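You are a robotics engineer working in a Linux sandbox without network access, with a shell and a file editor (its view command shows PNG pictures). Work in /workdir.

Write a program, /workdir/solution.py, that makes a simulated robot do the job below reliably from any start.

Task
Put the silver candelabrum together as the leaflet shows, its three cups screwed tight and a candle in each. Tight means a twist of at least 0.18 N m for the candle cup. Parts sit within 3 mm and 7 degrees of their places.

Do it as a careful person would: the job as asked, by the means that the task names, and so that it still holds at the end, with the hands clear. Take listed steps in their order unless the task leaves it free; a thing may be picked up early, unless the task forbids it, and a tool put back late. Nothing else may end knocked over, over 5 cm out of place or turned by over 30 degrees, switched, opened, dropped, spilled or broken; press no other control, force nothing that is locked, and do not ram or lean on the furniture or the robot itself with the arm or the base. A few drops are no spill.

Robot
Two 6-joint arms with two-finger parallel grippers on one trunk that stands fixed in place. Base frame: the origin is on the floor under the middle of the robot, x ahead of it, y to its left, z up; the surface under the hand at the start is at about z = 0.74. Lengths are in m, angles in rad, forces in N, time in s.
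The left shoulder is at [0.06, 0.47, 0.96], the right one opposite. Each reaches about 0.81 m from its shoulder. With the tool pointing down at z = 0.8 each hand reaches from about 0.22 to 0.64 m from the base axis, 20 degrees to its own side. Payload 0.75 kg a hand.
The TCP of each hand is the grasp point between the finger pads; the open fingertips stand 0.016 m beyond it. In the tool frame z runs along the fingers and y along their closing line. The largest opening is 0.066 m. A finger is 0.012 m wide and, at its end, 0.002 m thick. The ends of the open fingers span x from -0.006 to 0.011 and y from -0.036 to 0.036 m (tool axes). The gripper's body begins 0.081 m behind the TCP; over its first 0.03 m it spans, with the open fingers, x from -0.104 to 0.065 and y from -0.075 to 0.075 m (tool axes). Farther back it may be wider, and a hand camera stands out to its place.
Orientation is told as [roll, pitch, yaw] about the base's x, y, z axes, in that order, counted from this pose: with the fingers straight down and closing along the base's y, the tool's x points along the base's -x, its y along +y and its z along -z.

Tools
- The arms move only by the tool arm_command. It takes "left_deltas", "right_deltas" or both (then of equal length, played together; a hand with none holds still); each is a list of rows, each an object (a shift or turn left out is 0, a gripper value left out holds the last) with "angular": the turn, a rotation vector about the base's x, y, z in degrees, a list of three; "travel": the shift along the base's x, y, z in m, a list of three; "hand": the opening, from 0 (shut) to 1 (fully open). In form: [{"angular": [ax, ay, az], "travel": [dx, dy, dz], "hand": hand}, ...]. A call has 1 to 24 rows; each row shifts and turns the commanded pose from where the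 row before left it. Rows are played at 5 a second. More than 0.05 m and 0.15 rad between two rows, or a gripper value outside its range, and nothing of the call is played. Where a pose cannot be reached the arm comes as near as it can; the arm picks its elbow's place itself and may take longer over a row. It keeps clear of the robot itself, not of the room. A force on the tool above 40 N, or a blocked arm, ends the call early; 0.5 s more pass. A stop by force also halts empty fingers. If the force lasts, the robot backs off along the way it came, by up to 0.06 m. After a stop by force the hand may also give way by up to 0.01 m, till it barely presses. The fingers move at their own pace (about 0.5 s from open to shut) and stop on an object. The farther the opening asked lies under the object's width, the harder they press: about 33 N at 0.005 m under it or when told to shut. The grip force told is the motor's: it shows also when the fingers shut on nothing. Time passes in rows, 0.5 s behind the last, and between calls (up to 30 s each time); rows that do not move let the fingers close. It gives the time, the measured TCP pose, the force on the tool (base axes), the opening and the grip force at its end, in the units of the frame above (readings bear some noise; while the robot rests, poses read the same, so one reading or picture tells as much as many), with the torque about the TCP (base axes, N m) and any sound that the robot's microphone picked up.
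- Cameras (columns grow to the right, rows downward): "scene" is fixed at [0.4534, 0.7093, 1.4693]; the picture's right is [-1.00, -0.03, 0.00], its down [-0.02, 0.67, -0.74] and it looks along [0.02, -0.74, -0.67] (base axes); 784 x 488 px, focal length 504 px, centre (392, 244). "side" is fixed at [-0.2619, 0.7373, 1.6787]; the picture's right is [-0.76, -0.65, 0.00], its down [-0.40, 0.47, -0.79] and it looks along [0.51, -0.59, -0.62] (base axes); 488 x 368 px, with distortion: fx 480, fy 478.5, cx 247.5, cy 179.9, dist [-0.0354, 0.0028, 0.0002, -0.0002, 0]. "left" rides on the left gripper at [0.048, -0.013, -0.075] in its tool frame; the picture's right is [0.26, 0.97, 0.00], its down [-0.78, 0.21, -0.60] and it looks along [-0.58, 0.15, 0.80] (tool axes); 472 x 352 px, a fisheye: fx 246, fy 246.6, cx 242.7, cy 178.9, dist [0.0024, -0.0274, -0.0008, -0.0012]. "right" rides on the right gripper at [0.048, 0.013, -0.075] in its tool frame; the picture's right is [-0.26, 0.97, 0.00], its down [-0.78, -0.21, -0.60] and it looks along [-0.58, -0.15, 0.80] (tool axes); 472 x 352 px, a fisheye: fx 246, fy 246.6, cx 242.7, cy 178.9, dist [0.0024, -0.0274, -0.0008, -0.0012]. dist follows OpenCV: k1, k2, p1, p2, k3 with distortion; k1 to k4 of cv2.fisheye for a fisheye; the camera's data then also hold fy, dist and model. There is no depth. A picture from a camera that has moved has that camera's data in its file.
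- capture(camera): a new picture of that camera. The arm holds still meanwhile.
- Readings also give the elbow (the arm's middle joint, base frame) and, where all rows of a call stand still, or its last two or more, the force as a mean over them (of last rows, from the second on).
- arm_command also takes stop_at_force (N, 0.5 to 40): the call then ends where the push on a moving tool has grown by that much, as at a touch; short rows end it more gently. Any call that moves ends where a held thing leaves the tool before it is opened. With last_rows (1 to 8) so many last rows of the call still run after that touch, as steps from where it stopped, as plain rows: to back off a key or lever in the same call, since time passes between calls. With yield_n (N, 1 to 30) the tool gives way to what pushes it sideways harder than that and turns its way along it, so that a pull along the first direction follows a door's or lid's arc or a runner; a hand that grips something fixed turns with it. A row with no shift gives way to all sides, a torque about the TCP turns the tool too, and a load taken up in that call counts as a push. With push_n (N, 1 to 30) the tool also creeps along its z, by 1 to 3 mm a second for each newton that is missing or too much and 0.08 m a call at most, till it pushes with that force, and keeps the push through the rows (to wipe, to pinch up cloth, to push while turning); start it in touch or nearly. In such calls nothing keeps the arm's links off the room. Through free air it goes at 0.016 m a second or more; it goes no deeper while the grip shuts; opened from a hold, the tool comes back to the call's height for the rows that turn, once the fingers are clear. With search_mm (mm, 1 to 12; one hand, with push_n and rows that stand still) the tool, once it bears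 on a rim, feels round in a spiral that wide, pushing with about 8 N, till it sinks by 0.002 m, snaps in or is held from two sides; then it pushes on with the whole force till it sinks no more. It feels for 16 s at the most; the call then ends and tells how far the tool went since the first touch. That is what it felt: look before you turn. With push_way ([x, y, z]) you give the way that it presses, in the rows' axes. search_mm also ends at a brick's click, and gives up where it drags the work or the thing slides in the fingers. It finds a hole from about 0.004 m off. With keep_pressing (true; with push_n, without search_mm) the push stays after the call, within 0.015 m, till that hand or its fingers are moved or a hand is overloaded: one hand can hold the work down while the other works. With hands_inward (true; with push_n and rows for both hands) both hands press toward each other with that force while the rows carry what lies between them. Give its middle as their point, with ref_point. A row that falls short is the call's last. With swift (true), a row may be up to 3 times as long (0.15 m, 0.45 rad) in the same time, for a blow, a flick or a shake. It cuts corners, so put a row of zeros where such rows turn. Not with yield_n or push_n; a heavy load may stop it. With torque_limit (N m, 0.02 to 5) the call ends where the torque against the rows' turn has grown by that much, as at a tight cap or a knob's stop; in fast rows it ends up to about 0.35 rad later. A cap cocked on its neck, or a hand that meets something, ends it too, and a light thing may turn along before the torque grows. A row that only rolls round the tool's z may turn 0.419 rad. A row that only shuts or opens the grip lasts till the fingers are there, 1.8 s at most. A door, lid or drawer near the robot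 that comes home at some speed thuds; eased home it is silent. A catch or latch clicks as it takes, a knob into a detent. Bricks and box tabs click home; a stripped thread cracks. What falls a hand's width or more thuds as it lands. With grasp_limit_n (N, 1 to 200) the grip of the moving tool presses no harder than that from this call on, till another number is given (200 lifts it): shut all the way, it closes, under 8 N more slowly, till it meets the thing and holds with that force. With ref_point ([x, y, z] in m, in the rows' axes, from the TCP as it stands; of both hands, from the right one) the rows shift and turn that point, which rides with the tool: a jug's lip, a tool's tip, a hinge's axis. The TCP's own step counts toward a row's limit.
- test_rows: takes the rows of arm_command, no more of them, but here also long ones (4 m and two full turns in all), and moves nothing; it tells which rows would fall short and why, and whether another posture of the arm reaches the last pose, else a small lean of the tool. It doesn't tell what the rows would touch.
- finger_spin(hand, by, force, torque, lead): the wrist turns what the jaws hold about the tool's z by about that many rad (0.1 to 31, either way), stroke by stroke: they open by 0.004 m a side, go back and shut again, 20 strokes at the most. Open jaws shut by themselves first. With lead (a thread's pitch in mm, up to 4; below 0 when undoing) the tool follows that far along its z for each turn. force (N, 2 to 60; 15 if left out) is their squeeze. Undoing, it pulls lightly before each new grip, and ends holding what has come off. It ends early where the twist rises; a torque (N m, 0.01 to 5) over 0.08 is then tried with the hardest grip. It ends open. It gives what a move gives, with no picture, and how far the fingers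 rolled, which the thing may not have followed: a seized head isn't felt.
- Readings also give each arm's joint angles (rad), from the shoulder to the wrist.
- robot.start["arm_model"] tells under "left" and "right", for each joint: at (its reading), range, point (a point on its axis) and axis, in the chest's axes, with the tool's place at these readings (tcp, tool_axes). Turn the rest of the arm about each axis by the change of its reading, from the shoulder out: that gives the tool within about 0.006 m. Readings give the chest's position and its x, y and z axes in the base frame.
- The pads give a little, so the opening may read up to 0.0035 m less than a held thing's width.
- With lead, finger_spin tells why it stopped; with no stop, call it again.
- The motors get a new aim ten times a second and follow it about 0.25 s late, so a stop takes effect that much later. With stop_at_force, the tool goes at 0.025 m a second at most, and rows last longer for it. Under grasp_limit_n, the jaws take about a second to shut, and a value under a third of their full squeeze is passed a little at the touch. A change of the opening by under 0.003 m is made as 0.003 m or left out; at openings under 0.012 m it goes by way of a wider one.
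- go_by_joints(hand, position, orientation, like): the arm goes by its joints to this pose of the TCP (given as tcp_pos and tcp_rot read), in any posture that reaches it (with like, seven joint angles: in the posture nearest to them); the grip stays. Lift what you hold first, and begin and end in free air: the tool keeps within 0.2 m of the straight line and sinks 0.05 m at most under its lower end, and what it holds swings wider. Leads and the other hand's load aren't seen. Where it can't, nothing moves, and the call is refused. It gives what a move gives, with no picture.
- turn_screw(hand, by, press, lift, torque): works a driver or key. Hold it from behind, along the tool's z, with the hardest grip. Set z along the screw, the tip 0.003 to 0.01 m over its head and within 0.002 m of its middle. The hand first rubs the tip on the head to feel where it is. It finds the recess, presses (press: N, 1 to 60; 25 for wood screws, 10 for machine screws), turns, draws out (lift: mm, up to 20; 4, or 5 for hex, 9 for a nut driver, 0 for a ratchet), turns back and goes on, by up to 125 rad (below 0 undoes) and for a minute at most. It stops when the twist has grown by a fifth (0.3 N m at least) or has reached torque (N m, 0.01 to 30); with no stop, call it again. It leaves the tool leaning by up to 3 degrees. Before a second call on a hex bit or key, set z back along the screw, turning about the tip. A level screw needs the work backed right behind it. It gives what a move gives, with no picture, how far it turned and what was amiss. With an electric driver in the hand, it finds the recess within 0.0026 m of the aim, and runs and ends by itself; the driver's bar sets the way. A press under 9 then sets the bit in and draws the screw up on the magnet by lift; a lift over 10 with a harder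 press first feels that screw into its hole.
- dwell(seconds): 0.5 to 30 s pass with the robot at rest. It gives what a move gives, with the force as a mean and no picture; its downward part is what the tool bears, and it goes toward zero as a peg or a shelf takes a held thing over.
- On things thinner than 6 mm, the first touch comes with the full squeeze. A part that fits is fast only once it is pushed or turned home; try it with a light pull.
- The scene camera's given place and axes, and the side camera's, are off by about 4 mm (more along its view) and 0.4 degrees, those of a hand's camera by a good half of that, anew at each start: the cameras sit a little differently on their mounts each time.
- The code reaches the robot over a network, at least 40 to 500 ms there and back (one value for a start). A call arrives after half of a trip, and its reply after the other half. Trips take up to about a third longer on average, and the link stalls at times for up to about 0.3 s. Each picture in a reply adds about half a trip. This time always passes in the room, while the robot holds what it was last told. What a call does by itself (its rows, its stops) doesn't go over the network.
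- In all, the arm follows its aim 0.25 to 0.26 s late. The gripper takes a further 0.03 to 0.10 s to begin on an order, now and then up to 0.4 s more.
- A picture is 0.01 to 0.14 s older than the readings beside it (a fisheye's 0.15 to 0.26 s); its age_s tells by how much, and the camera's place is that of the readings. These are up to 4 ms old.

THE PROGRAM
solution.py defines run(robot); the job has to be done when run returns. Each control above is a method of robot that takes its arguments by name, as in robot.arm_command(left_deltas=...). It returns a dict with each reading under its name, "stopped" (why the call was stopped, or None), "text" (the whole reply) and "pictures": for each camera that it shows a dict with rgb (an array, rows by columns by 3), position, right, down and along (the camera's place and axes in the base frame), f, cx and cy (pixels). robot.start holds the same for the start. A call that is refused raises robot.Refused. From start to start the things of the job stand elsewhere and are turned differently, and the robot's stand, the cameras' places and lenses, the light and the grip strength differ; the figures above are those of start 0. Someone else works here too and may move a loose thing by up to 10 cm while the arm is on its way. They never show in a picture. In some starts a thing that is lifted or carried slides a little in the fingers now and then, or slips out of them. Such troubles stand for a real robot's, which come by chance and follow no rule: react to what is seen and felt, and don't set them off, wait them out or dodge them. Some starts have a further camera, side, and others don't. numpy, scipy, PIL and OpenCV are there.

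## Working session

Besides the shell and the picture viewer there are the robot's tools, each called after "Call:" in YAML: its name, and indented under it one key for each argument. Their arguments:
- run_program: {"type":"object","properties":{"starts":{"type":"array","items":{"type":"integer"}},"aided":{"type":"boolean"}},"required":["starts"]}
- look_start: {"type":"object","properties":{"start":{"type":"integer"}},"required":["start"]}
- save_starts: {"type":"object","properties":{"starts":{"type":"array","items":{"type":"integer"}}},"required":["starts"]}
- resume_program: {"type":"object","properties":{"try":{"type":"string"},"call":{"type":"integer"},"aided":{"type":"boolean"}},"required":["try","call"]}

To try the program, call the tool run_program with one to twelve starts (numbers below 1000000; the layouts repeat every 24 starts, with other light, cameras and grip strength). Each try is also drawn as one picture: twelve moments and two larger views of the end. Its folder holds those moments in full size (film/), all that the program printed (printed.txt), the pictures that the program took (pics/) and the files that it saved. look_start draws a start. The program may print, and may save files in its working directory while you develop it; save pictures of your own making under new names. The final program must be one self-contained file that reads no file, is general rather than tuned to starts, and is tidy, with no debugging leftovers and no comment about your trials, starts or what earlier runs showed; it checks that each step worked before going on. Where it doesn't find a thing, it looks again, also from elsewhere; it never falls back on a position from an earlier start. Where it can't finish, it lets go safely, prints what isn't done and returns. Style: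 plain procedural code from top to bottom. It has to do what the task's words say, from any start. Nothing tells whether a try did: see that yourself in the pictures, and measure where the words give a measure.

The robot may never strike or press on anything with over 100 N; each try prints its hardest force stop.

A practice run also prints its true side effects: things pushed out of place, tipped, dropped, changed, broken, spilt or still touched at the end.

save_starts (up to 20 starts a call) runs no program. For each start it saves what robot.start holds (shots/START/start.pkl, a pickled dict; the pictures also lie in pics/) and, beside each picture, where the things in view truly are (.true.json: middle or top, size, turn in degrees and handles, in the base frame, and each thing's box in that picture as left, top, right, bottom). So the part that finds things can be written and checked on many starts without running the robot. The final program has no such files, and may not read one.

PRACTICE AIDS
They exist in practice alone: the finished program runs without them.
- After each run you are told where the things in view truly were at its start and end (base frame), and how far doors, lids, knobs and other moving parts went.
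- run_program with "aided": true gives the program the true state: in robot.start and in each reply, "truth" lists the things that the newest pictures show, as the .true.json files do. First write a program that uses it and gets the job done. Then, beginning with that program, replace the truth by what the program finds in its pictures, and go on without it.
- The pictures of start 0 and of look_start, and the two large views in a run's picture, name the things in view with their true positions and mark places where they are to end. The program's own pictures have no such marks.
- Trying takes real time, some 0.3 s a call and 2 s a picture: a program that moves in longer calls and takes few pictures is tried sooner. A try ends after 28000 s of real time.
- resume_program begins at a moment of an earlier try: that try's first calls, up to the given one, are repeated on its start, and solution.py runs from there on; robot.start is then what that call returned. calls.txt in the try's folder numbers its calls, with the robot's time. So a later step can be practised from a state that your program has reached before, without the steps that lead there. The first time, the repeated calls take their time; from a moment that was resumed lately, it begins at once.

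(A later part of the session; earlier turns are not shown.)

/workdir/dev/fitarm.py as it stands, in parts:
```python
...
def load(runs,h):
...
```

```bash
cd /workdir && cat dev/src/i_plan.py
```

```text
# ---------------------------------------------------------------- planning

ORDER = ("collar", "stem", "knop", "branch", "riser", "pan", "cup", "nozzle", "candle")
TRIPLE = ORDER[5:]
# Heights over the foot's underside: where a part ends on the middle socket, and where it begins to slide on.
SEAT = {"collar": 0.026, "stem": 0.042, "knop": 0.090, "branch": 0.117, "riser": 0.126, "pan": 0.152, "cup": 0.154,
        "nozzle": 0.174, "candle": 0.168}
ROD_TOP = 0.1635
MOUTH = dict.fromkeys(ORDER, ROD_TOP) | {"branch": 0.1725, "nozzle": 0.190, "candle": 0.196}
OUTER_DROP = 0.022
# Where a part is gripped: the height on its axis, the place for it on the pads (x and z), and its width there.
GRIP = {"foot": (0.07, 0.003, 0.002, 0.006), "collar": (0.011, 0.003, 0.008, 0.036), "stem": (0.019, 0.003, 0.006, 0.038),
        "knop": (0.0105, 0.003, 0.008, 0.032), "branch": (0.0, 0.003, 0.008, 0.025), "riser": (0.014, 0.003, 0.008, 0.024),
        "pan": (0.0095, 0.003, 0.008, 0.053), "cup": (0.022, 0.0005, 0.007, 0.034), "nozzle": (0.0195, 0.003, 0.008, 0.040),
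        "candle": (0.045, 0.003, 0.004, 0.020)}
# Parts that are turned over by letting them go on edge, at this tilt in degrees.
TIPPED = {"pan": 80, "nozzle": 84}
HOVER = 0.035
LANE = 0.073
SWEEP = 0.15
HEADINGS = np.radians(np.arange(0, 360, 15))


def sockets(kind):
    return (0, 1, 2) if kind in TRIPLE else (0,)


def socket_places(site, heading):
    """Where each socket's heights are counted from."""
    along = SPAN * rot_z(heading)[:, 0]
    return [spot(site, TABLE), spot(site, TABLE - OUTER_DROP) + along, spot(site, TABLE - OUTER_DROP) - along]


def set_sockets(site, heading):
    state.update(heading=heading, sockets=socket_places(site, heading))


def seated(kind, index):
    axes = rot_z(state["heading"]) if kind == "branch" else np.eye(3)
    return {"kind": kind, "p": state["sockets"][index] + UP * SEAT[kind], "axes": axes}


def world_now(*without):
    parts = [part for part in state["loose"] + [state["foot"]] if not any(part is w for w in without)]
    return all_posts(parts + [seated(*place) for place in state["done"]])


def world_then(kind, index, part):
    """The obstacles at the time when a part is due on a socket."""
    stage = ORDER.index(kind)
    built = [seated(k, i) for k in ORDER[:stage + 1] for i in sockets(k) if (k, i) != (kind, index)]
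    loose_parts = [p for p in state["loose"] if p is not part and ORDER.index(p["kind"]) >= stage]
    return all_posts(built + loose_parts + [dict(state["foot"], p=state["sockets"][0])])


def settled(kind, xy, axes):
    """A part that was let go in some attitude, at the nearest tilt at which it can rest."""
    x, y, z = axes[:, 2]
    tilt = np.radians(min(RESTS[kind], key=lambda rest: abs(np.radians(rest) - np.arccos(np.clip(z, -1, 1)))))
    p, axes = resting(kind, xy, np.arctan2(y, x) * (tilt > 0), tilt)
    return {"kind": kind, "p": p, "axes": axes}


def grips(part):
    """The ways to grip a part: a class, the tool's attitude in the part's axes, the pad point, the width and a cost."""
    kind = part["kind"]
    _, x, z, width = GRIP[kind]
    pad, options = np.array([x, 0, z]), []
    if kind == "branch":
        for azimuth, swing, roll in itertools.product((90, -90), (0, 20, -20, 35, -35), (90, -90)):
            turned = attitude(*np.radians([azimuth + swing, 90, roll]))
            options.append((("faces", azimuth, swing, roll), turned, np.array([x, 0, 0.0205]), 0.018, abs(swing) / 40))
        for azimuth, lean in itertools.product((0, 20, -20, 160, 180, -160), (0, 15, -15, 30)):
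            options.append((("flanks", azimuth, lean), attitude(*np.radians([azimuth, lean])), pad, width, abs(lean) / 30))
    elif upright(part):
        higher = {"cup": 0.008, "candle": 0.014, "riser": 0.005}.get(kind, 0.0)
        for lean, azimuth in itertools.product((0, 20, 35, 45), HEADINGS):
            options.append((("full", lean), attitude(azimuth, np.radians(lean)), pad, width, 0.0))
        for lean, azimuth in itertools.product((35, 40, 45, 50, 55, 60), np.radians(np.arange(-90, 91, 10))):
            turned = part["axes"].T @ attitude(azimuth, np.radians(lean))
            options.append((("tips", lean), turned, np.array([x, 0, 0.0115]) - higher * turned[2], width, 2.5))
    else:
        for lean, azimuth in itertools.product(range(-175, 181, 5), (0, np.pi)):
            options.append((("lying", lean), attitude(azimuth, np.radians(lean)), pad, width, 0.0))
    return options


def strain(q):
    """How awkward a posture is: near a limit, or so stretched that the joints stick."""
    margin = np.minimum(q - JOINT_LOW, JOINT_HIGH - q)
    return float(np.exp(-margin / [0.2, 0.1, 0.3, 0.2, 0.15, 0.3]) @ [1, 2, 3, 0.5, 1.5, 0.3])


def judge(arm, p, axes, width, obstacles, rise, limit=np.inf):
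    """The cost of coming straight down to a pose; infinite if the arm can't, the hand has no room or it passes a limit."""
    joints = [joints_for(arm, p + UP * h, axes) for h in (0, rise)]
    if joints[0] is None or joints[1] is None or np.abs(joints[0] - joints[1]).max() > 0.7:
        return np.inf
    cost = max(map(strain, joints))
    if cost >= limit:
        return np.inf
    room = clearance(arm, np.linspace(*joints, 3), width, obstacles)
    return cost + 2.5 * np.exp(-room / 0.007) + (0.004 / room) ** 2 if room > 0.001 else np.inf


def grasp(part, arm, grip):
    """The tool's pose for a grip on a part, with the fingertips kept off the table, and how the part then sits in it."""
    _, turned, pad, width, _ = grip
    axes, opened = part["axes"] @ turned, min(width + (0.024 if width < 0.01 else 0.015), OPEN)
    p = part["p"] + GRIP[part["kind"]][0] * part["axes"][:, 2] - axes @ pad
    lowest = p[2] + min(((FINGER_TIP + [0, opened / 2, 0]) * [1, side, 1] @ axes[2]).min() for side in (1, -1))
    p = p + axes[:, 2] * min(lowest - TABLE - 0.0014, 0) / max(-axes[2, 2], 0.5)
    return {"arm": arm, "grip": grip, "p": p, "axes": axes, "open": opened,
            "rise": max(0.04, posts(part)[:, 4].max() + 0.018 - lowest),
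            "held": {"kind": part["kind"], "p": (part["p"] - p) @ axes, "axes": turned.T}}


def ways_up(part):
    """Poses that look the same for a fallen part: spun about its axis, and end for end if it is symmetric."""
    if upright(part) or part["kind"] == "branch":
        return [part]
    spins = HEADINGS[:12] if part["axes"][2, 2] < -0.98 else (0, 0.35, -0.35)
    ways = [dict(part, axes=part["axes"] @ rot_z(spin)) for spin in spins]
    if part["kind"] in ("collar", "knop", "riser"):
        ways += [dict(way, p=way["p"] + height(way["kind"]) * way["axes"][:, 2], axes=way["axes"] * [-1, 1, -1]) for way in ways]
    return ways


def has_way(pick, obstacles):
    """Whether the hand can get to a grasp at all."""
    arm = pick["arm"]
    q = joints_for(arm, pick["p"] + UP * pick["rise"], pick["axes"])
    return (clearance(arm, [raised(arm, q, rise) for rise in (0.03, 0.06, 0.1, 0.15)], pick["open"], obstacles) > 0.012
            or route(arm, parking(arm), q, pick["open"], obstacles) is not None)


def pickups(part, obstacles, choices=grips):
    """The cheapest grasp of each class for each arm; one that was already tried on the part at this place costs more."""
    best, tried = {}, [key for place, key in state["tried"] if gap(place, part["p"]) < 0.01]
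    for way, lying in enumerate(ways_up(part)):
        for arm, grip in itertools.product(ARMS, choices(lying)):
            if (lying["axes"] @ grip[1])[2, 2] > -0.5 or gap(part["p"], SHOULDER[arm]) > 0.82:
                continue
            pick, key = dict(grasp(lying, arm, grip), way=way), (arm, grip[0])
            limit, own = best[key]["cost"] if key in best else np.inf, grip[4] + 2 * tried.count(key)
            pick["cost"] = own + judge(arm, pick["p"], pick["axes"], pick["open"], obstacles, pick["rise"], limit - own)
            if pick["cost"] < limit:
                best[key] = pick
    return sorted((pick for pick in best.values() if has_way(pick, obstacles)), key=lambda pick: pick["cost"])


def holding(held, p, axes):
    """The tool's pose that brings a held part to a pose."""
    tool_axes = axes @ held["axes"].T
    return p - tool_axes @ held["p"], tool_axes


def placement(pick, p, axes, obstacles, rise, extra=lambda heading, pose: 0.0):
    """The cheapest heading at which to bring a held part down to a pose. Returns the cost and the part's axes."""
    best = np.inf, axes
    for heading in HEADINGS:
        turned = rot_z(heading) @ axes
        pose = holding(pick["held"], p, turned)
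        cost = judge(pick["arm"], *pose, pick["open"], obstacles, rise, best[0])
        if cost < best[0] and from_posts(pose[0] + UP * rise + in_tool(pick["held"]) @ pose[1].T, obstacles).min() > 0.004:
            best = min(best, (cost + extra(heading, pose), turned), key=lambda option: option[0])
    return best


def heading_cost(site, heading):
    """How hard the outer sockets are to reach with the fingers straight down, should the branch turn a little."""
    cost = 0.0
    for slip in (-0.35, 0, 0.35):
        for place in socket_places(site, heading + slip)[1:]:
            cost += min(np.exp((gap(place, SHOULDER[arm]) - 0.55) / 0.02) + 0.3 * (arm != state["busy"]) for arm in ARMS)
    return float(cost)


def mounting(pick, index, obstacles):
    """The cost of putting a held part on a socket, and the part's axes as it goes on."""
    kind, arm, base = pick["held"]["kind"], pick["arm"], state["sockets"][index]
    lean = np.degrees(np.arccos(np.clip(-pick["held"]["axes"][2, 2], -1, 1)))
    if kind == "cup" and lean > 8:
        return np.inf, np.eye(3)

    def extra(heading, pose):
        if kind == "branch":
            return heading_cost(base, heading)
        if kind == "cup":
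            return 0.3 * abs(joints_for(arm, *pose)[5] + 2.2)
        return 0.02 * abs(lean - 35) if kind in ORDER[:2] else 0.012 * lean

    low = max(SEAT[kind], MOUTH[kind] - 0.02)
    return placement(pick, base + UP * low, np.eye(3), obstacles, MOUTH[kind] + HOVER - low, extra)


def direct(part, index, known):
    """The cheapest way for one arm to take a part straight to a socket; `known` keeps the mountings worked out so far."""
    obstacles = world_then(part["kind"], index, part)
    best = {"total": np.inf}
    for pick in pickups(part, obstacles):
        if pick["cost"] < best["total"]:
            key = index, pick["arm"], pick["grip"][0]
            if key not in known:
                cost, goal = mounting(pick, index, obstacles)
                known[key] = cost, goal @ pick["held"]["axes"].T
            cost, tool_axes = known[key]
            best = min(best, dict(pick, total=pick["cost"] + cost, goal=tool_axes @ pick["held"]["axes"]), key=lambda p: p["total"])
    return best


def assignment(kind):
    """Pair the loose parts of a kind with its empty sockets. Gives (part, socket, plan) in the order of the sockets."""
    parts, known = [p for p in state["loose"] if p["kind"] == kind], {}
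    empty = [i for i in sockets(kind) if (kind, i) not in state["done"]][:len(parts)]
    plans = [{i: direct(part, i, known) for i in empty} for part in parts]

    def cost(k, i):
        return min(plans[k][i]["total"], 20 + gap(parts[k]["p"], state["sockets"][i]))

    order = min(itertools.permutations(range(len(parts)), len(empty)), key=lambda o: sum(map(cost, o, empty)))
    return [(parts[k], i, plans[k][i]) for k, i in zip(order, empty)]


def free_spots(kind, arm, goal_arm, obstacles):
    """Open places on the mat that one arm can reach, those first that suit the other arm too."""
    spots = plane((0.46, 0.0), (0.22, 0.56), 0.01, TABLE).reshape(-1, 3).astype(float)
    size = 0.03 if kind == "branch" else radius(kind)
    apart = np.hypot(*(spots[:, None, :2] - obstacles[:, :2]).T).T - obstacles[:, 2] - 0.02 * (obstacles[:, 4] > 0.8)
    room = np.minimum(apart.min(1), floor_room(spots)) - size
    own, next_one = (np.linalg.norm((spots - SHOULDER[a])[:, :2], axis=1) for a in (arm, goal_arm))
    cost = 3 * np.exp(-room / 0.025) + np.exp((own - 0.66) / 0.03) + ((next_one - 0.44) / 0.14) ** 2 + 99 * (room < 0.008)
    cost[np.linalg.norm((spots - state["sockets"][0])[:, :2], axis=1) < SWEEP + 0.015] = 99
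    found = []
    while len(found) < 10 and cost.min() < 20:
        found.append((cost.min(), spots[cost.argmin()]))
        cost[np.linalg.norm(spots - found[-1][1], axis=1) < 0.035] = 99
    return found


def rest_costs(kind, p, axes, obstacles):
    """For each heading: how cramped a part would be at rest there, and how hard to stand up if it lies."""
    costs = {}
    for heading in HEADINGS:
        part = {"kind": kind, "p": p, "axes": rot_z(heading) @ axes}
        points = in_tool(part)
        room = min(from_posts(points, obstacles).min(), floor_room(points).min())
        costs[heading] = np.exp(-room / 0.015) if room > 0.004 else np.inf
        if room > 0.004 and not upright(part) and kind not in ("branch", "pan"):
            picks = [grasp(part, arm, grip) for arm in ARMS for grip in grips(part) if abs(grip[0][1]) == 45]
            costs[heading] += 2 * min([6] + [judge(k["arm"], k["p"], k["axes"], k["open"], obstacles, k["rise"], 6) for k in picks])
    return costs


def relay_at(part, index, picks, tilt, keep_clear):
    """The best way to put a part down elsewhere with its axis at a tilt."""
    kind, known = part["kind"], {}
    now = world_now(part)
    later = np.r_[now, world_then(kind, index, part), keep_clear]
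    goal_arm = min(ARMS, key=lambda arm: gap(SHOULDER[arm], state["sockets"][index]))
    best = {"total": np.inf}
    for arm in {pick["arm"] for pick in picks}:
        goals = ARMS if (kind in ORDER[:5] or tilt) and arm != goal_arm else (goal_arm,)
        for spot_cost, place in sorted((s for goal in goals for s in free_spots(kind, arm, goal, later)), key=lambda s: s[0]):
            if spot_cost > best["total"] or gap(place, part["p"]) < 0.03 and upright(part):
                continue
            p, axes = resting(kind, place, 0.0, tilt)
            p[2] += 0.008 * (kind in TIPPED and tilt != 0)
            extra = rest_costs(kind, p, axes, now)
            options = [(pick["cost"] + cost, pick, turned) for pick in [k for k in picks if k["arm"] == arm][:26]
                       for cost, turned in [placement(pick, p, axes, now, pick["rise"], lambda heading, _: extra[heading])]]
            cost, pick, turned = min(options, key=lambda option: option[0])
            if spot_cost + cost < best["total"]:
                before = dict(part)
                part.update(p=p, axes=turned)
                onward = 12 + 20 * gap(place, SHOULDER[goal_arm])
                onward = min(onward, direct(part, index, known)["total"]) if upright(part) or kind == "branch" else 0.0
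                part.update(before)
                best = min(best, dict(pick, total=spot_cost + cost + onward, rest=(p, turned)), key=lambda b: b["total"])
    return best


def relay(part, index, keep_clear=NO_POSTS):
    """A grasp and a resting pose that bring a part nearer to going on its socket; None if there is none.

    A fallen part that can't be stood up at once is laid on its side first.
    """
    kind, picks = part["kind"], pickups(part, world_now(part))
    side = TIPPED.get(kind, RESTS[kind][1])
    for tilt in (90,) if kind == "branch" else (0,) if upright(part) else (10 * (kind == "cup"), side, -side):
        plan = relay_at(part, index, picks, np.radians(tilt), keep_clear)
        if plan["total"] < np.inf:
            return plan
    return None


def blockers(part):
    """The loose parts in the way of a part's best grasp, nearest first, and the room that this grasp needs."""
    others = [p for p in state["loose"] if p is not part]
    for pick in pickups(part, world_now(part, *others))[:1]:
        q = joints_for(pick["arm"], pick["p"], pick["axes"])
        lane = [[*(pick["p"] - back * pick["axes"][:, 2])[:2], 0.06, TABLE, 0.8] for back in (0, 0.06, 0.12, 0.18)]
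        near = [p for p in others if clearance(pick["arm"], [q], pick["open"], posts(p)) < min(
            0.006, clearance(pick["arm"], [q], pick["open"], NO_POSTS))]
        return sorted(near, key=lambda p: gap(p["p"], part["p"])), np.array(lane)
    return [], NO_POSTS


def next_relay(part, index, keep_clear=NO_POSTS, depth=3):
    """The part to move next so that a part gets nearer to its socket, and the plan for that; None if there is none."""
    plan = relay(part, index, keep_clear)
    if plan is not None:
        return part, plan
    in_the_way, lane = blockers(part) if depth else ([], NO_POSTS)
    for neighbour in in_the_way:
        move = next_relay(neighbour, 0, np.r_[keep_clear, lane], depth - 1)
        if move is not None:
            return move
    return None


def from_lane(points, start, ends):
    """How far each point is from the line between a start and each end, seen from above."""
    ways, offsets = (ends - start)[:, None, :2], (points - start)[None, :, :2]
    along = np.clip((ways * offsets).sum(2) / ((ways ** 2).sum(2) + 1e-9), 0, 1)
    return np.linalg.norm(offsets - along[..., None] * ways, axis=2)


def choose_site():
    """Where to build: well within one arm's reach, near the other's, with room around and few parts in the foot's way."""
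    foot, parts = spot(state["foot"]["p"], TABLE), state["loose"]
    state["busy"] = min(ARMS, key=lambda arm: sum(gap(p["p"], SHOULDER[arm]) for p in parts if p["kind"] in TRIPLE))
    sites = np.r_[plane((0.4, 0.0), (0.12, 0.3), 0.01, TABLE).reshape(-1, 3), [foot]]
    near, far = (np.linalg.norm((sites - SHOULDER[arm])[:, :2], axis=1) for arm in (state["busy"], other(state["busy"])))
    cost = ((near - 0.47) / 0.035) ** 2 + np.exp((far - 0.63) / 0.03) + np.exp((0.33 - sites[:, 0]) / 0.02)
    cost += 3 * np.exp((0.075 - np.min([floor_room(foot + f * (sites - foot)) for f in np.linspace(0.2, 1, 9)], 0)) / 0.01)
    for pieces in map(posts, parts):
        cost += 0.6 * ((from_lane(pieces[:, :3], foot, sites) - pieces[:, 2]).min(1) < LANE)
        cost += 0.4 * np.exp((pieces[-1, 2] - np.linalg.norm(sites[:, :2] - pieces[-1, :2], axis=1)) / 0.08)
    cost[-1] -= 1.0
    site = sites[cost.argmin()]
    set_sockets(site, min(HEADINGS, key=lambda heading: heading_cost(site, heading)))


def sliding_grips(part):
    """The ways to grip a part for sliding it, in the form of grips: the foot by its rod, the branch by a tube."""
    if part["kind"] == "foot":
        _, x, z, width = GRIP["foot"]
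        return [(("rod", lean, k), attitude(azimuth, np.radians(lean)), np.array([x, 0, z]), width, 0.0)
                for lean in (45, 55) for k, azimuth in enumerate(HEADINGS)]
    options = []
    for side, k, way, lean in itertools.product((1, -1), range(3, 12), (1, -1), (30, 45)):
        before, point, after = np.insert(TUBE[k - 1:k + 2], 1, 0, axis=1) * [side, 1, 1]
        x, y, _ = way * part["axes"] @ (after - before)
        turned = part["axes"].T @ attitude(np.arctan2(y, x), np.radians(lean))
        options.append((("tube", side, lean), turned, np.array([0.003, 0, 0.006]) - point @ turned, 0.011, 0.1 * k))
    return options


def slide_ends(part):
    """The poses to slide a part to, with their costs: the foot to the site, the branch to where its hub can be gripped."""
    if part["kind"] == "foot":
        return [(state["sockets"][0], rot_z(swing), abs(swing) / 2) for swing in (0, -0.5, 0.5)]
    inward = min((spot(SHOULDER[arm] - part["p"], 0) for arm in ARMS), key=np.linalg.norm)
    ends = []
    for distance, aside, swing in itertools.product((0.04, 0.07, 0.1, 0.14), (0, -0.6, 0.6), (0, -0.35, 0.35, -0.7, 0.7)):
        end = dict(part, p=part["p"] + distance * rot_z(aside) @ unit(inward), axes=rot_z(swing) @ part["axes"])
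        if floor_room(in_tool(end)).min() > 0.003:
            ends += [(end["p"], end["axes"], pick["cost"] + 5 * distance + abs(swing)) for pick in pickups(end, NO_POSTS)[:1]]
    return sorted(ends, key=lambda end: end[2])


def plan_slide(part):
    """The best way to slide a part over the mat, with the parts in its way and the room that it needs."""
    others, best = [p for p in state["loose"] if p is not part], {"total": np.inf}
    standing = posts(state["foot"])[2:] if part is state["foot"] else world_now(*state["loose"])
    for pick, (p, axes, cost) in itertools.product(pickups(part, standing, sliding_grips), slide_ends(part)):
        arm, end = pick["arm"], holding(pick["held"], p, axes)
        path = straight_line(arm, (pick["p"], pick["axes"]), end, 0.02) if pick["cost"] + cost < best["total"] else None
        if path is None:
            continue
        swept = all_posts(as_held(arm, pick["held"], q) for q in path)
        cost += pick["cost"] + max(map(strain, path)) + judge(arm, *end, pick["open"], NO_POSTS, pick["rise"])
        cost += 20 * (part["kind"] == "branch" and (floor_room(swept) - swept[:, 2])[len(swept) // 4:].min() < 0)
        if cost < best["total"] and clearance(arm, path, pick["open"], NO_POSTS) > 0.005:
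            lane = swept * [1, 1, 1, 0, 0] + [0, 0, 0.011, TABLE - 0.1, TABLE + 0.1]
            in_the_way = [p for p in others if from_posts(in_tool(p), lane).min() < 0
                          or clearance(arm, path, pick["open"], posts(p)) < 0.008]
            hand = [[*carried(arm, -back * UP, q)[:2], LANE, TABLE, TABLE + 0.03] for q in path for back in (0, 0.07, 0.14)]
            plan = dict(pick, total=cost + 1.5 * len(in_the_way), end=end, in_the_way=in_the_way, lane=np.r_[lane, hand])
            best = min(best, plan, key=lambda option: option["total"])
    return best


def next_slide(part):
    """The slide of a part or, before that, the move of a part in its way; None if neither can be done."""
    plan = plan_slide(part)
    if plan["total"] == np.inf:
        return None
    if not plan["in_the_way"]:
        return part, plan
    return next(filter(None, (next_relay(neighbour, 0, plan["lane"]) for neighbour in plan["in_the_way"])), None)
```

```bash
cd /workdir && cat dev/src/k_main.py dev/src/h_room.py dev/src/dev_log.py dev/src/b_kin.py
```

```text
# ---------------------------------------------------------------- the job

def places_left():
    return [(kind, index) for kind in ORDER for index in sockets(kind) if (kind, index) not in state["done"]]


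def take_stock(views, foot, least):
    """Take over where the foot and the mounted branch now are, and find the loose parts. Returns the missing kinds."""
    site = spot(foot["p"], TABLE)
    state["foot"] = dict(foot, p=site)
    if "heading" in state:
        set_sockets(site, state["heading"])
    if ("branch", 0) in state["done"] + [state["unsure"]]:
        set_sockets(site, find_heading(best_views(views, site + UP * SEAT["branch"], 6))[0])
    wanted, built = Counter(kind for kind, _ in places_left()), [state["foot"]] + [seated(*place) for place in state["done"]]
    state["loose"] = find_parts([blanked(view, built) for view in views], wanted, least)
    note("found", [(p["kind"], mm(p["p"])[:2].tolist(), round(float(p["axes"][2, 2]), 2), round(p["share"], 2)) for p in state["loose"] + [foot]])  # dev
    return list((wanted - Counter(part["kind"] for part in state["loose"])).elements())


def unsure_part_mounted(views):
    """Whether the part that was last put on its socket shows there, while the table doesn't plainly hold one too many."""
    kind, index = state["unsure"]
    on_table = sum(p["kind"] == kind and p["share"] > 0.78 * PLAIN[kind] for p in state["loose"])
    return on_table < sum(k == kind for k, _ in places_left()) and on_seat(best_views(views, seated(kind, index)["p"], 6), kind, index)


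def look_around():
    """Survey the table and find the foot and the loose parts; what is missing is looked for again from elsewhere.

    A part that was last put on its socket counts as mounted if it shows there, or if it is nowhere on the table.
    """
    views, missing = [], None
    tallest = max((seated(*place)["p"][2] + height(place[0]) for place in state["done"] + [state["unsure"]]
                   if place and place[0] != "branch"), default=0.0)
    for offset, least in (((0, 0, 0, 0, 0, 0), 0.7), ((-0.02, 0.04, 0.01, 15, 0, 0), 0.66), ((-0.01, 0.07, 0.02, -15, 0, 0), 0.62)):
        for arm in ARMS:
            views += survey(arm, np.array(offset) + [0, 0, max(tallest - 0.925, 0.0), 0, 0, 0])
        if not state["mat"]:
            for arm in ARMS:
                learn_mat(arm, [view for view in views if view["arm"] == arm])
            calibrate(views)
        for foot in find_parts(views, {"foot": 1}, least):
            missing = take_stock(views, foot, least)
            if state["unsure"] and unsure_part_mounted(views):
                count_as_mounted()
                missing = take_stock(views, foot, least)
        if missing == []:
            break
    if missing is None:
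        raise RuntimeError("the foot isn't to be seen")
    if state["unsure"] and state["unsure"][0] in missing:
        count_as_mounted()
    state["unsure"] = None
    if "room" not in state:
        map_room(views, state["loose"] + [state["foot"]])


def set_up_foot():
    """Slide the foot to a building site; it is too heavy to lift at arm's length."""
    choose_site()
    note("site", mm(state["sockets"][0]), np.degrees(state["heading"]), state["busy"])  # dev
    for _ in range(14):
        if gap(state["foot"]["p"], state["sockets"][0]) < 0.025:
            set_sockets(state["foot"]["p"], state["heading"])
            return
        move = next_slide(state["foot"])
        if move is None:
            break
        move_part(*move)
    raise RuntimeError("the foot's way to the building site can't be cleared")


def clear_site():
    """Move the parts that are needed later out from under where the branch will be."""
    for _ in range(10):
        near = [p for p in state["loose"] if p["kind"] in ORDER[4:] and gap(p["p"], state["sockets"][0]) < SWEEP]
        move = next(filter(None, (next_relay(part, 0) for part in near)), None)
        if move is None:
            break
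        move_part(*move)


def lay_out(kind):
    """Move the parts of a kind that can't go straight to their sockets to where they can. Returns the pairing."""
    for _ in range(8):
        pairs = assignment(kind)
        moves = (next_relay(part, index) or kind == "branch" and next_slide(part)
                 for part, index, plan in pairs if plan["total"] == np.inf)
        move = next(filter(None, moves), None)
        if move is None:
            return pairs
        move_part(*move)
    return assignment(kind)


def assemble():
    """Mount what is left, in the leaflet's order."""
    for index in sockets("cup"):
        if ("cup", index) in state["done"] and index not in state["tight"]:
            retighten(index)
    square_up()
    if ("branch", 0) not in state["done"]:
        clear_site()
    for kind in dict.fromkeys(kind for kind, _ in places_left()):
        lay_out(kind)
    for kind, _ in places_left():
        pairs = lay_out(kind)
        if not pairs or pairs[0][2]["total"] == np.inf:
            raise RuntimeError("a " + kind + " is missing or out of reach")
        mount(*pairs[0])
        square_up()


def free_hand(arm):
    """Put back what a hand holds, or else loosen its fingers."""
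    pick, state["holding"] = state["holding"], None
    if pick and opening(arm) > 0.005:
        pick["width"], lowest = opening(arm), carried(arm, pick["held"]["p"])[2]
        rise_to(arm, tool(arm)[0][2] + max(TABLE + ROD_TOP + 0.04 - lowest, 0.03))
        set_down(pick, *pick["source"])
    else:
        set_fingers(arm, max(opening(arm), min(state["open"], opening(arm) + 0.02)), 200)


def make_safe():
    """After a mishap: put back what is held, free the fingers and park."""
    for arm in ARMS:
        take_over(arm)
    for arm in sorted(ARMS, key=lambda a: not state["holding"] or state["holding"]["arm"] != a):
        if np.abs(read_joints(arm) - parking(arm)).max() > 0.1:
            free_hand(arm)
            rise_to(arm, tool(arm)[0][2] + 0.06)
            rise_to(arm, 1.0)
            follow(arm, joint_line(arm, read_joints(arm), parking(arm)), OPEN)


def run(robot):
    state.clear()
    state.update(robot=robot, reply=robot.start, aim={}, mat={}, error={arm: np.zeros(17) for arm in ARMS},
                 pull={arm: np.array([STICTION, -STICTION]) for arm in ARMS}, holding=None, open=OPEN,
                 done=[], unsure=None, tight=set(), doubted=[], tried=[])
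    for _ in range(16):
        try:
            make_safe()
            look_around()
            if not state["done"]:
                set_up_foot()
            assemble()
            for arm in ARMS:
                park(arm)
            return
        except (RuntimeError, robot.Refused) as mishap:
            print("Starting over:", mishap)
            note("MISHAP", traceback.format_exc())  # dev
    try:
        make_safe()
    except (RuntimeError, robot.Refused) as mishap:
        print("The hands aren't parked:", mishap)
    print("Not mounted:", [kind for kind, _ in places_left()], "- cups not tight:", 3 - len(state["tight"]))

# ---------------------------------------------------------------- room to move

VOXEL = 0.006
HEIGHTS = np.arange(50) * VOXEL
LEAFLET_SLOPE = 2.0
RACK_HEIGHT = 0.024
NO_POSTS = np.zeros((0, 5))


def box(xs, ys, zs, step=0.016):
    """Points on the faces of a box."""
    grid = np.stack(np.meshgrid(*(np.linspace(a, b, int((b - a) / step) + 2) for a, b in (xs, ys, zs))), -1).reshape(-1, 3)
    return grid[((grid == grid.min(0)) | (grid == grid.max(0))).any(1)]


BODY = np.concatenate([box((0.03, 0.063), (-0.033, 0.033), (-0.1, -0.063)), box((-0.03, 0.03), (-0.074, 0.074), (-0.11, -0.08)),
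                       box((-0.104, -0.03), (-0.028, 0.028), (-0.14, -0.082)),
                       box((-0.036, 0.036), (-0.036, 0.036), (-0.24, -0.11), 0.025)])
FINGER = np.concatenate([np.linspace(FINGER_TIP[:4], FINGER_TIP[4:8], 8).reshape(-1, 3),
                         np.linspace(KNUCKLE[:4], KNUCKLE[8:], 4).reshape(-1, 3)])


def posts(part):
    """Upright cylinders that enclose a part, as rows of x, y, radius, bottom and top."""
    kind, p, axes = part["kind"], part["p"], part["axes"]
    if kind == "foot":
        return np.array([[*p[:2], r, p[2], p[2] + h] for r, h in ((0.0623, 0.008), (0.045, 0.026), (0.003, height(kind)))])
    if kind == "branch":
        half = [(x, 0, z, 0.005) for x, z in TUBE] + [(SPAN, 0, 0.006, 0.011), (SPAN, 0, 0.021, 0.004)]
        balls = np.r_[half, half * np.array([-1, 1, 1, 1]), [(0, 0, 0, 0.0115)]]
    elif abs(axes[2, 2]) > 0.98:
        return np.array([[*p[:2], radius(kind), *sorted([p[2], p[2] + axes[2, 2] * height(kind)])]])
    else:
        balls = np.array([(0, 0, z, radius(kind)) for z in np.linspace(0.2, 0.8, 4) * height(kind)])
    centres, r = p + balls[:, :3] @ axes.T, balls[:, 3]
    return np.c_[centres[:, :2], r, centres[:, 2] - r, centres[:, 2] + r]


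def all_posts(parts):
    return np.concatenate([NO_POSTS] + [posts(part) for part in parts])


def map_room(views, parts):
    """Distances to everything that is no part of the job, and on the mat to its edge and to what stands on it."""
    filled, seen = fuse(views, not_mat, VOXEL, HEIGHTS + 0.002, 0.45)
    cells = CORNER[:2] + VOXEL * np.stack(np.indices(filled.shape[:2]), -1)
    labels, _ = ndimage.label(ndimage.binary_opening((filled[..., 0] < 0.3) & seen[..., 0], iterations=2))
    mat = np.argwhere(labels == np.bincount(labels[labels > 0]).argmax())
    on_mat = cv2.fillConvexPoly(np.zeros(labels.shape, np.uint8), cv2.convexHull(mat[:, ::-1].astype(np.int32)), 1) > 0
    standing = (filled > 0.8) & (np.cumsum(filled, 2) > 0.78 * np.arange(1, len(HEIGHTS) + 1))
    tops = np.where(standing, HEIGHTS, -1.0).max(2)
    for x, y, r, _, _ in all_posts(parts):
        tops[np.linalg.norm(cells - [x, y], axis=2) < r + 0.009] = -1
    tops = ndimage.grey_opening(tops, 2)
    labels, _ = ndimage.label(tops > 0.01)
    for label, (xs, ys) in enumerate(ndimage.find_objects(labels), 1):
        depth, length, thing = VOXEL * (xs.stop - xs.start), VOXEL * (ys.stop - ys.start), labels == label
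        if CORNER[0] + VOXEL * xs.start > 0.58 and length > 0.25:
            tops[thing] = np.minimum(tops, 0.02 + LEAFLET_SLOPE * VOXEL * np.cumsum(thing, 0))[thing]
        elif 0.12 < length < 0.21 and depth < 0.075:
            tops[thing] = np.minimum(tops[thing], RACK_HEIGHT)
    tops[~on_mat & (cells[..., 0] < 0.4)] = 0.006
    tops[cells[..., 0] < 0.18] = 0.096
    solid_cells = HEIGHTS <= tops[..., None] + 1e-6
    state["room"] = (ndimage.distance_transform_edt(~solid_cells) - ndimage.distance_transform_edt(solid_cells)) * VOXEL - 0.003
    state["floor"] = ndimage.distance_transform_edt(on_mat & (tops < 0)) * VOXEL
    state["tops"] = tops  # dev


def floor_room(spots):
    return ndimage.map_coordinates(state["floor"], (np.atleast_2d(spots)[:, :2] - CORNER[:2]).T / VOXEL, order=1)


def from_fixed(points):
    inside = ndimage.map_coordinates(state["room"], (points - CORNER).T / VOXEL, order=1, mode="nearest")
    return inside + np.maximum(points[:, 2] - TABLE - HEIGHTS[-1], 0)


def from_posts(points, obstacles, limit=0.04):
    """From each point to the nearest post, below zero inside it."""
    low, high = points.min(0) - limit, points.max(0) + limit
    reach = obstacles[:, 2:3]
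    near = ((obstacles[:, :2] + reach > low[:2]) & (obstacles[:, :2] - reach < high[:2])).all(1) & (obstacles[:, 4] > low[2])
    x, y, r, bottom, top = obstacles[near].T[..., None]
    beside = np.hypot(points[:, 0] - x, points[:, 1] - y) - r
    above = np.maximum(points[:, 2] - top, bottom - points[:, 2])
    apart = np.hypot(np.maximum(beside, 0), np.maximum(above, 0)) + np.minimum(np.maximum(beside, above), 0)
    return apart.min(0, initial=limit)


def as_held(arm, held, q=None):
    """The held part as it is in the room."""
    p, axes = true_pose(arm, read_joints(arm) if q is None else q)
    return {"kind": held["kind"], "p": p + axes @ held["p"], "axes": axes @ held["axes"]}


def in_tool(held):
    """A sample of a held part's points."""
    points = surface(held["kind"])
    return held["p"] + points[::len(points) // (200 if held["kind"] == "branch" else 70)] @ held["axes"].T


def clearance(arm, postures, width, obstacles, held=None):
    """The least room that an arm, and what it holds, has in these postures.

    The map overstates fixed things, so a finger inside its outskirts counts as cramped, not as blocked.
    """
    finger = FINGER + [0, width / 2, 0]
    points = np.concatenate([BODY, finger, finger * [1, -1, 1]] + ([in_tool(held)] if held else []))
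    body = np.arange(len(points)) < len(BODY)
    least = 0.04
    for q in postures:
        p, axes = true_pose(arm, q)
        placed = p + points @ axes.T
        fixed, heights = from_fixed(placed), placed[:, 2] - TABLE
        fixed = np.where(body, np.minimum(fixed, heights - 0.005), np.minimum(np.maximum(fixed, 0.005 + fixed / 6), 10 * heights))
        forearm = np.linspace(*links(arm, q)[:2], 12)
        least = min(least, fixed.min(), (from_posts(placed, obstacles) - 0.005 * body).min(),
                    np.minimum(from_fixed(forearm), from_posts(forearm, obstacles, 0.08)).min() - 0.04)
    return float(least)


def raised(arm, q, rise):
    """Joint readings with the tool higher: straight up if the arm can, else by tipping it at the shoulder."""
    p, axes = true_pose(arm, q)
    higher = joints_for(arm, p + UP * rise, axes, 0.03)
    if higher is not None and np.abs(higher - q).max() < 0.9:
        return higher
    return q - np.array([0, rise / max(gap(p, SHOULDER[arm]), 0.25), 0, 0, 0, 0])


def backed(arm, q, distance):
    """Joint readings with the tool drawn back along its fingers, if the arm can."""
    p, axes = true_pose(arm, q)
    back = joints_for(arm, p - distance * axes[:, 2], axes, 0.03)
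    return back if back is not None and np.abs(back - q).max() < 0.9 else q


def route(arm, start, goal, width, obstacles, held=None):
    """Corners of a joint path that rises as little as it must to keep clear of things; None if there is no such path.

    Under an overhang it goes out or in along the fingers.
    """
    @functools.cache
    def room(a, b):
        a, b = np.array(a), np.array(b)
        count = int(np.abs((b - a) * [30, 30, 20, 8, 12, 8]).max()) + 2
        return clearance(arm, np.linspace(a, b, count), width, obstacles, held)

    def moved(how, q, distance):
        return tuple(how(arm, np.array(q), distance)) if distance else q

    start, goal = tuple(start), tuple(goal)
    leaving, arriving = (min(room(q, q) - 0.003, 0.012) for q in (start, goal))
    rises = sorted(itertools.product((0, 0.03, 0.06, 0.1, 0.15, 0.2, 0.26), repeat=2), key=lambda r: r[0] + r[1] + max(r))
    for (out, into), margin, (up, down) in itertools.product(itertools.product((0, 0.1), repeat=2), (0.02, 0.008), rises):
        first, last = moved(backed, start, out), moved(backed, goal, into)
        a, b = moved(raised, first, up), moved(raised, last, down)
        legs = ((start, first, leaving), (last, goal, arriving), (first, a, leaving), (b, last, arriving),
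                (a, a, margin), (b, b, margin), (a, b, margin))
        if all(room(here, there) >= needed for here, there, needed in legs):
            return [np.array(q) for q in dict.fromkeys((start, first, a, b, last, goal))]
    return None

import pickle, time, sys, traceback, copy
np.set_printoptions(precision=4, suppress=True, linewidth=200)
LOG = {"views": [], "fits": [], "ckpt": {}, "calls": 0}
OUT = open("out.txt", "w")
def note(*a): print("%6.1f %4d" % (state["reply"].get("t", 0), LOG["calls"]), *a, file=OUT, flush=True)
def mm(v): return np.round(np.asarray(v) * 1000, 1)
def logged(view):
    view["id"] = len(LOG["views"])
    LOG["views"].append(dict({k: view[k] for k in ("arm", "q", "lens")}, width=opening(view["arm"]), call=LOG["calls"], truth=state["reply"].get("truth"), png=cv2.imencode(".png", view["rgb"].astype(np.uint8))[1]))
    return view
def keep(views, kind, start, pose, share, count):
    LOG["fits"].append(dict(views=[(v["id"], v["origin"], v["axes"], np.packbits(v["clear"] > 0.5)) for v in views], kind=kind, start=start, pose=pose, share=share, count=count,
                            who=[f.name for f in traceback.extract_stack()[-3:-1]], call=LOG["calls"]))
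def checkpoint():
    LOG["ckpt"][LOG["calls"]] = copy.deepcopy({k: v for k, v in state.items() if k not in ("robot", "reply", "room", "floor", "tops")})
    note("CKPT", "cpu %.0f" % time.process_time())
def dump():
    LOG["state"] = {k: v for k, v in state.items() if k not in ("robot", "reply")}
    pickle.dump(LOG, open("log.pkl", "wb"))
class Counted:
    def __init__(self, robot): self.robot, self.start, self.Refused = robot, robot.start, robot.Refused
    def __getattr__(self, name):
        def call(**kw):
            LOG["calls"] += 1
            return getattr(self.robot, name)(**kw)
        return call
def restore(robot, folder, call):
    old = pickle.load(open("/workdir/runs/%s/log.pkl" % folder, "rb"))
    state.update(old["state"]); state.update(old["ckpt"][call]); state.update(robot=robot, reply=robot.start); LOG["calls"] = call
real_run = main = run
def run(robot):
    try: main(Counted(robot))
    except BaseException: note(traceback.format_exc()); print("CRASH")
    note("END", state.get("done") and len(state["done"]), state.get("tight"), "cpu %.0f" % time.process_time()); dump()

# ---------------------------------------------------------------- arm geometry

SHOULDER = {"left": np.array([0.06, 0.47, 0.96]), "right": np.array([0.06, -0.47, 0.96])}
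UPPER_ARM = np.array([0.0596, 0.0, 0.3])
FOREARM = 0.3
HAND = 0.1997
DOWN = np.diag([-1.0, 1.0, -1.0])
JOINT_LOW = np.array([-2.9, -1.6, 0.38, -2.95, 0.3, -2.95])
JOINT_HIGH = np.array([2.9, 1.205, 2.7, 2.95, 2.14, 2.95])
MOUNT = {"left": (np.array([0.0477, -0.01255, -0.0751]), turn([-0.5439, -0.4187, 1.2648])),
         "right": (np.array([0.0477, 0.01273, -0.0744]), turn([-0.4483, -0.5824, 1.7599]))}


def attitude(azimuth, lean=0.0, roll=0.0):
    """Fingers down, leaning toward an azimuth, then rolled about their own axis."""
    return rot_z(azimuth) @ rot_y(-lean) @ DOWN @ rot_z(roll)


def bearing(arm, p):
    return float(np.arctan2(p[1] - SHOULDER[arm][1], p[0] - SHOULDER[arm][0]))


def links(arm, q):
    """Elbow, wrist and the tool's axes at these joint angles."""
    upper = rot_z(q[0]) @ rot_y(q[1])
    fore = upper @ rot_y(q[2])
    elbow = SHOULDER[arm] + upper @ UPPER_ARM
    return elbow, elbow + FOREARM * fore[:, 2], fore @ rot_z(q[3]) @ rot_y(q[4]) @ rot_z(q[5])


def forward(arm, q):
    _, wrist, axes = links(arm, q)
    return wrist + HAND * axes[:, 2], axes


def inverse(arm, p, axes):
    """Joint angles for a pose, elbow up; None if the wrist can't get there."""
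    w = p - HAND * axes[:, 2] - SHOULDER[arm]
    upper, crank = np.linalg.norm(UPPER_ARM), np.arctan2(UPPER_ARM[0], UPPER_ARM[2])
    cosine = (w @ w - upper ** 2 - FOREARM ** 2) / (2 * upper * FOREARM)
    if cosine > 1:
        return None
    bend = np.arccos(cosine)
    yaw = np.arctan2(w[1], w[0])
    pitch = np.arctan2(np.hypot(w[0], w[1]), w[2]) - np.arctan2(FOREARM * np.sin(bend), upper + FOREARM * cosine)
    m = (rot_z(yaw) @ rot_y(pitch + bend)).T @ axes
    return np.array([yaw, pitch - crank, bend + crank, np.arctan2(m[1, 2], m[0, 2]),
                     np.arccos(np.clip(m[2, 2], -1, 1)), np.arctan2(m[2, 1], -m[2, 0])])


def true_pose(arm, q, error=None):
    """Where the tool really is. error: joint zeros (6), tilt (2) and shift (3) of the arm, camera mount (6)."""
    e = state["error"][arm] if error is None else error
    p, axes = forward(arm, q + e[:6])
    tilt = turn([e[6], e[7], 0.0])
    return SHOULDER[arm] + e[8:11] + tilt @ (p - SHOULDER[arm]), tilt @ axes


def true_camera(arm, q, error=None):
    e = state["error"][arm] if error is None else error
    p, axes = true_pose(arm, q, e)
    return p + axes @ (MOUNT[arm][0] + e[14:17]), axes @ turn(e[11:14]) @ MOUNT[arm][1]


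def joints_for(arm, p, axes, slack=0.0):
    """Joint readings at which the tool is really at this pose; None near a limit or a singular posture."""
    e = state["error"][arm]
    tilt = turn([e[6], e[7], 0.0])
    q = inverse(arm, SHOULDER[arm] + tilt.T @ (p - SHOULDER[arm] - e[8:11]), tilt.T @ axes)
    if q is None:
        return None
    q = q - e[:6]
    return q if (q > JOINT_LOW - slack).all() and (q < JOINT_HIGH + slack).all() else None
```

```bash
cd /workdir && ls runs | tail -30 && cat dev/ed.py dev/lim.py dev/e22.py && cat > /tmp/p1.py <<'EOF'
import pickle, glob, numpy as np
np.set_printoptions(precision=1, suppress=True, linewidth=200)
A=[]
for f in sorted(glob.glob('/workdir/runs/03[01]_*/log.pkl')):
    L=pickle.load(open(f,'rb'))
    P=np.array([[c['pull'][a] for a in ('left','right')] for c in L['ckpt'].values()])  # n,2,2,6
    A.append(P.reshape(-1,2,6))
    print(f.split('/')[-2], 'mid', 1000*np.median(P.mean(2),0).ravel(), 'half', 1000*np.median((P[:,:,0]-P[:,:,1])/2,0).ravel())
A=np.concatenate(A)*1000
for name,v in (('ahead',A[:,0]),('back',A[:,1]),('mid',A.mean(1)),('half',(A[:,0]-A[:,1])/2)):
    print(name); print(np.percentile(v,[0,1,5,25,50,75,95,99,100],axis=0))
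EOF
python3 /tmp/p1.py
```

```text
022_start2
023_start2
024_start26
024_start37
025_start30
025_start50
026_start49
026_start51
026_start52
026_start53
027_start52
028_start52
029_start55
029_start56
029_start58
029_start59
029_start60
029_start62
030_start63
030_start64
030_start68
030_start75
030_start79
030_start83
031_start66
031_start67
031_start69
031_start70
031_start71
031_start99
import re
def sub(f,a,b,n=1):
    p=f'/workdir/dev/src/{f}.py'; s=open(p).read(); assert s.count(a)>=1,(f,a); assert n!=1 or s.count(a)==1,(f,a,s.count(a)); open(p,'w').write(s.replace(a,b))
def subfun(f,name,b):
    p=f'/workdir/dev/src/{f}.py'; s=open(p).read()
    i=s.index('def %s('%name); j=re.search(r'\n\n\n|\Z',s[i:]).start()+i
    if not b.strip(): open(p,'w').write(s[:i]+s[j+3:]); return
    open(p,'w').write(s[:i]+b.strip('\n')+(s[j:] if j<len(s) else '\n'))
plain_note = note
def note(*a):
    plain_note(*a)
    if a[0] == "MISHAP":
        LOG["mishaps"] = LOG.get("mishaps", 0) + 1
        if LOG["mishaps"] > LIMIT: raise KeyboardInterrupt
LIMIT = 4
def main(robot):
    restore(robot, "024_start37", 906)
    state.pop("checked")
    look_at_branch("right")
    run_on(robot)
def run_on(robot):
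    for _ in range(3):
        try:
            if _: make_safe(); look_around()
            if not state["done"]: set_up_foot()
            assemble()
            for arm in ARMS: park(arm)
            return
        except RuntimeError: note("MISHAP", traceback.format_exc())
030_start63 mid [-0.2  1.5 -4.1  0.6 -0.1 -1.1  0.5 -1.6 -3.3  0.5  0.5  2.2] half [ 2.3 16.6  8.5  2.1  5.4  2.2  1.6 18.   6.5  2.5  3.2  2.5]
030_start64 mid [-1.4 -0.1 -2.4  0.8  0.4 -1.1  0.6 -1.6  0.6  0.4 -1.8  0.8] half [ 2.7 17.1  6.5  2.4  4.3  1.4  2.8 18.   4.9  2.9  5.7  4.5]
030_start68 mid [ 1.3 -0.2  2.5  2.3 -0.9  0.   2.2  0.1 -5.2 -0.3 -0.4  2.4] half [ 3.5 18.2  6.3  4.   4.2  3.9  3.1 21.4  8.2  2.5  3.5  3.5]
030_start75 mid [ 1.5 -1.9  1.7 -1.6 -1.4  0.5 -1.   2.1 -6.1  0.7  1.   0.8] half [ 4.5 13.   4.9  1.1  3.9  2.8  2.5 17.2  7.1  1.4  4.1  0.2]
030_start79 mid [-0.4 -0.9 -2.1 -1.4 -1.7  0.1 -1.1 -0.9 -2.7  1.3 -0.1  0. ] half [ 3.9 13.2  8.6  2.1  4.8  3.8  2.  18.3  8.2  2.9  5.   3. ]
030_start83 mid [ 2.1  2.5 -4.3 -0.5 -1.  -0.4 -0.   0.  -8.5  1.6  2.8  1.4] half [ 2.9 14.5  6.3  1.5  4.1  4.5  2.6 17.5  8.7  1.9  3.5  2.5]
031_start66 mid [-0.2  3.3 -5.3  0.1  1.6 -3.4  0.  -1.2 -3.5  0.3 -0.3  0.9] half [ 3.7 12.4  7.1  1.6  2.7  4.4  2.9 20.5  7.3  2.1  3.4  3.2]
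031_start67 mid [ 1.2 -4.9  6.   3.5 -6.7 -1.4  0.1 -0.6 -4.   0.2  2.5  0.7] half [ 3.4 18.   4.   2.   6.8  3.7  2.3 18.8  6.4  2.9  3.5  3.7]
031_start69 mid [ 0.2 -1.9  2.8  2.2  1.2 -2.3  3.2  2.4 -7.8 -0.5  3.7  2.3] half [ 3.2 19.   5.8  3.1  3.8  4.6  2.3 17.9  5.6  2.3  3.5  0.7]
031_start70 mid [ 1.   0.3 -1.7  0.3 -1.4 -0.5 -0.1 -3.5 -0.8  1.6 -0.9  0.3] half [ 2.9 14.5  6.   1.6  2.6  2.4  2.9 19.6  6.9  3.   4.4  3.9]
031_start71 mid [ 0.6 -0.6 -0.4 -0.4 -2.  -0.4 -0.7 -2.4 -1.8  1.2  0.3  0.8] half [ 4.8 13.5  4.9  1.1  3.3  3.3  2.  18.1  8.4  1.6  3.4  2.5]
031_start99 mid [ 1.2 -1.2 -1.1  0.2 -4.6  0.9 -1.2  1.  -3.   0.2 -0.4  0.5] half [ 4.2 14.5  8.5  2.9  5.2  7.2  2.1 17.2  9.   1.8  4.3  2.3]
ahead
[[ -7.4   7.4 -16.5  -8.2  -8.6 -11.1]
 [ -2.7   8.   -9.   -5.5  -6.8  -6.2]
 [ -2.   11.   -2.8  -1.9  -2.7  -3.7]
 [  1.3  13.6   2.    1.    1.5   1.2]
 [  3.3  15.9   4.6   2.3   3.4   3.2]
 [  5.1  18.5   7.    4.4   5.2   5.8]
 [  7.6  22.6  12.3   8.5   9.   10. ]
 [  9.6  24.9  17.2  12.8  10.8  11.9]
 [ 13.9  27.5  20.7  14.4  15.   18.5]]
back
[[-10.9 -32.6 -31.  -16.2 -17.6 -14.8]
 [ -9.  -30.3 -23.  -10.9 -16.5 -13.9]
 [ -6.2 -27.7 -18.6  -8.2 -13.4 -10.1]
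 [ -4.  -22.9 -12.8  -3.7  -6.6  -5.9]
 [ -2.6 -18.4  -9.6  -1.6  -4.3  -3.1]
 [ -1.  -13.   -5.8  -0.2  -2.1  -1.1]
 [  2.3  -8.6   0.    3.2   2.1   4.6]
 [  4.9  -6.    3.1   5.3   5.5   7. ]
 [  5.   -5.3   3.2   9.5   8.2   7.9]]
mid
[[ -7.  -11.2 -20.4 -10.3 -12.5 -11.6]
 [ -4.4  -9.3 -13.9  -7.5  -9.4  -7.3]
 [ -2.6  -6.3  -9.4  -4.4  -7.2  -6. ]
 [ -1.1  -3.   -5.3  -1.2  -2.4  -1.8]
 [  0.1  -0.9  -2.3   0.3  -0.5  -0.1]
 [  1.8   1.4   0.2   1.8   1.5   2.2]
 [  4.4   4.2   5.7   5.    4.4   5.4]
 [  5.7   7.6   9.6   7.6   5.9   7.7]
 [  6.3   8.   12.    9.8   9.9  11.8]]
half
[[-2.   8.9  0.1 -5.2 -2.3 -3.7]
 [-1.4  9.7  2.2 -0.7 -0.8 -2.6]
 [-0.1 10.7  3.5  0.3  0.7 -0.6]
 [ 2.  14.   5.4  1.3  2.5  1.5]
 [ 2.8 17.8  7.   2.2  4.   3.3]
 [ 3.8 20.1  8.5  3.4  5.3  4.8]
 [ 5.8 22.4 10.7  5.9  7.6  7.3]
 [ 7.5 23.8 12.6  6.7  9.4  8.4]
 [ 8.8 25.2 12.9  7.7  9.4  9.7]]
```

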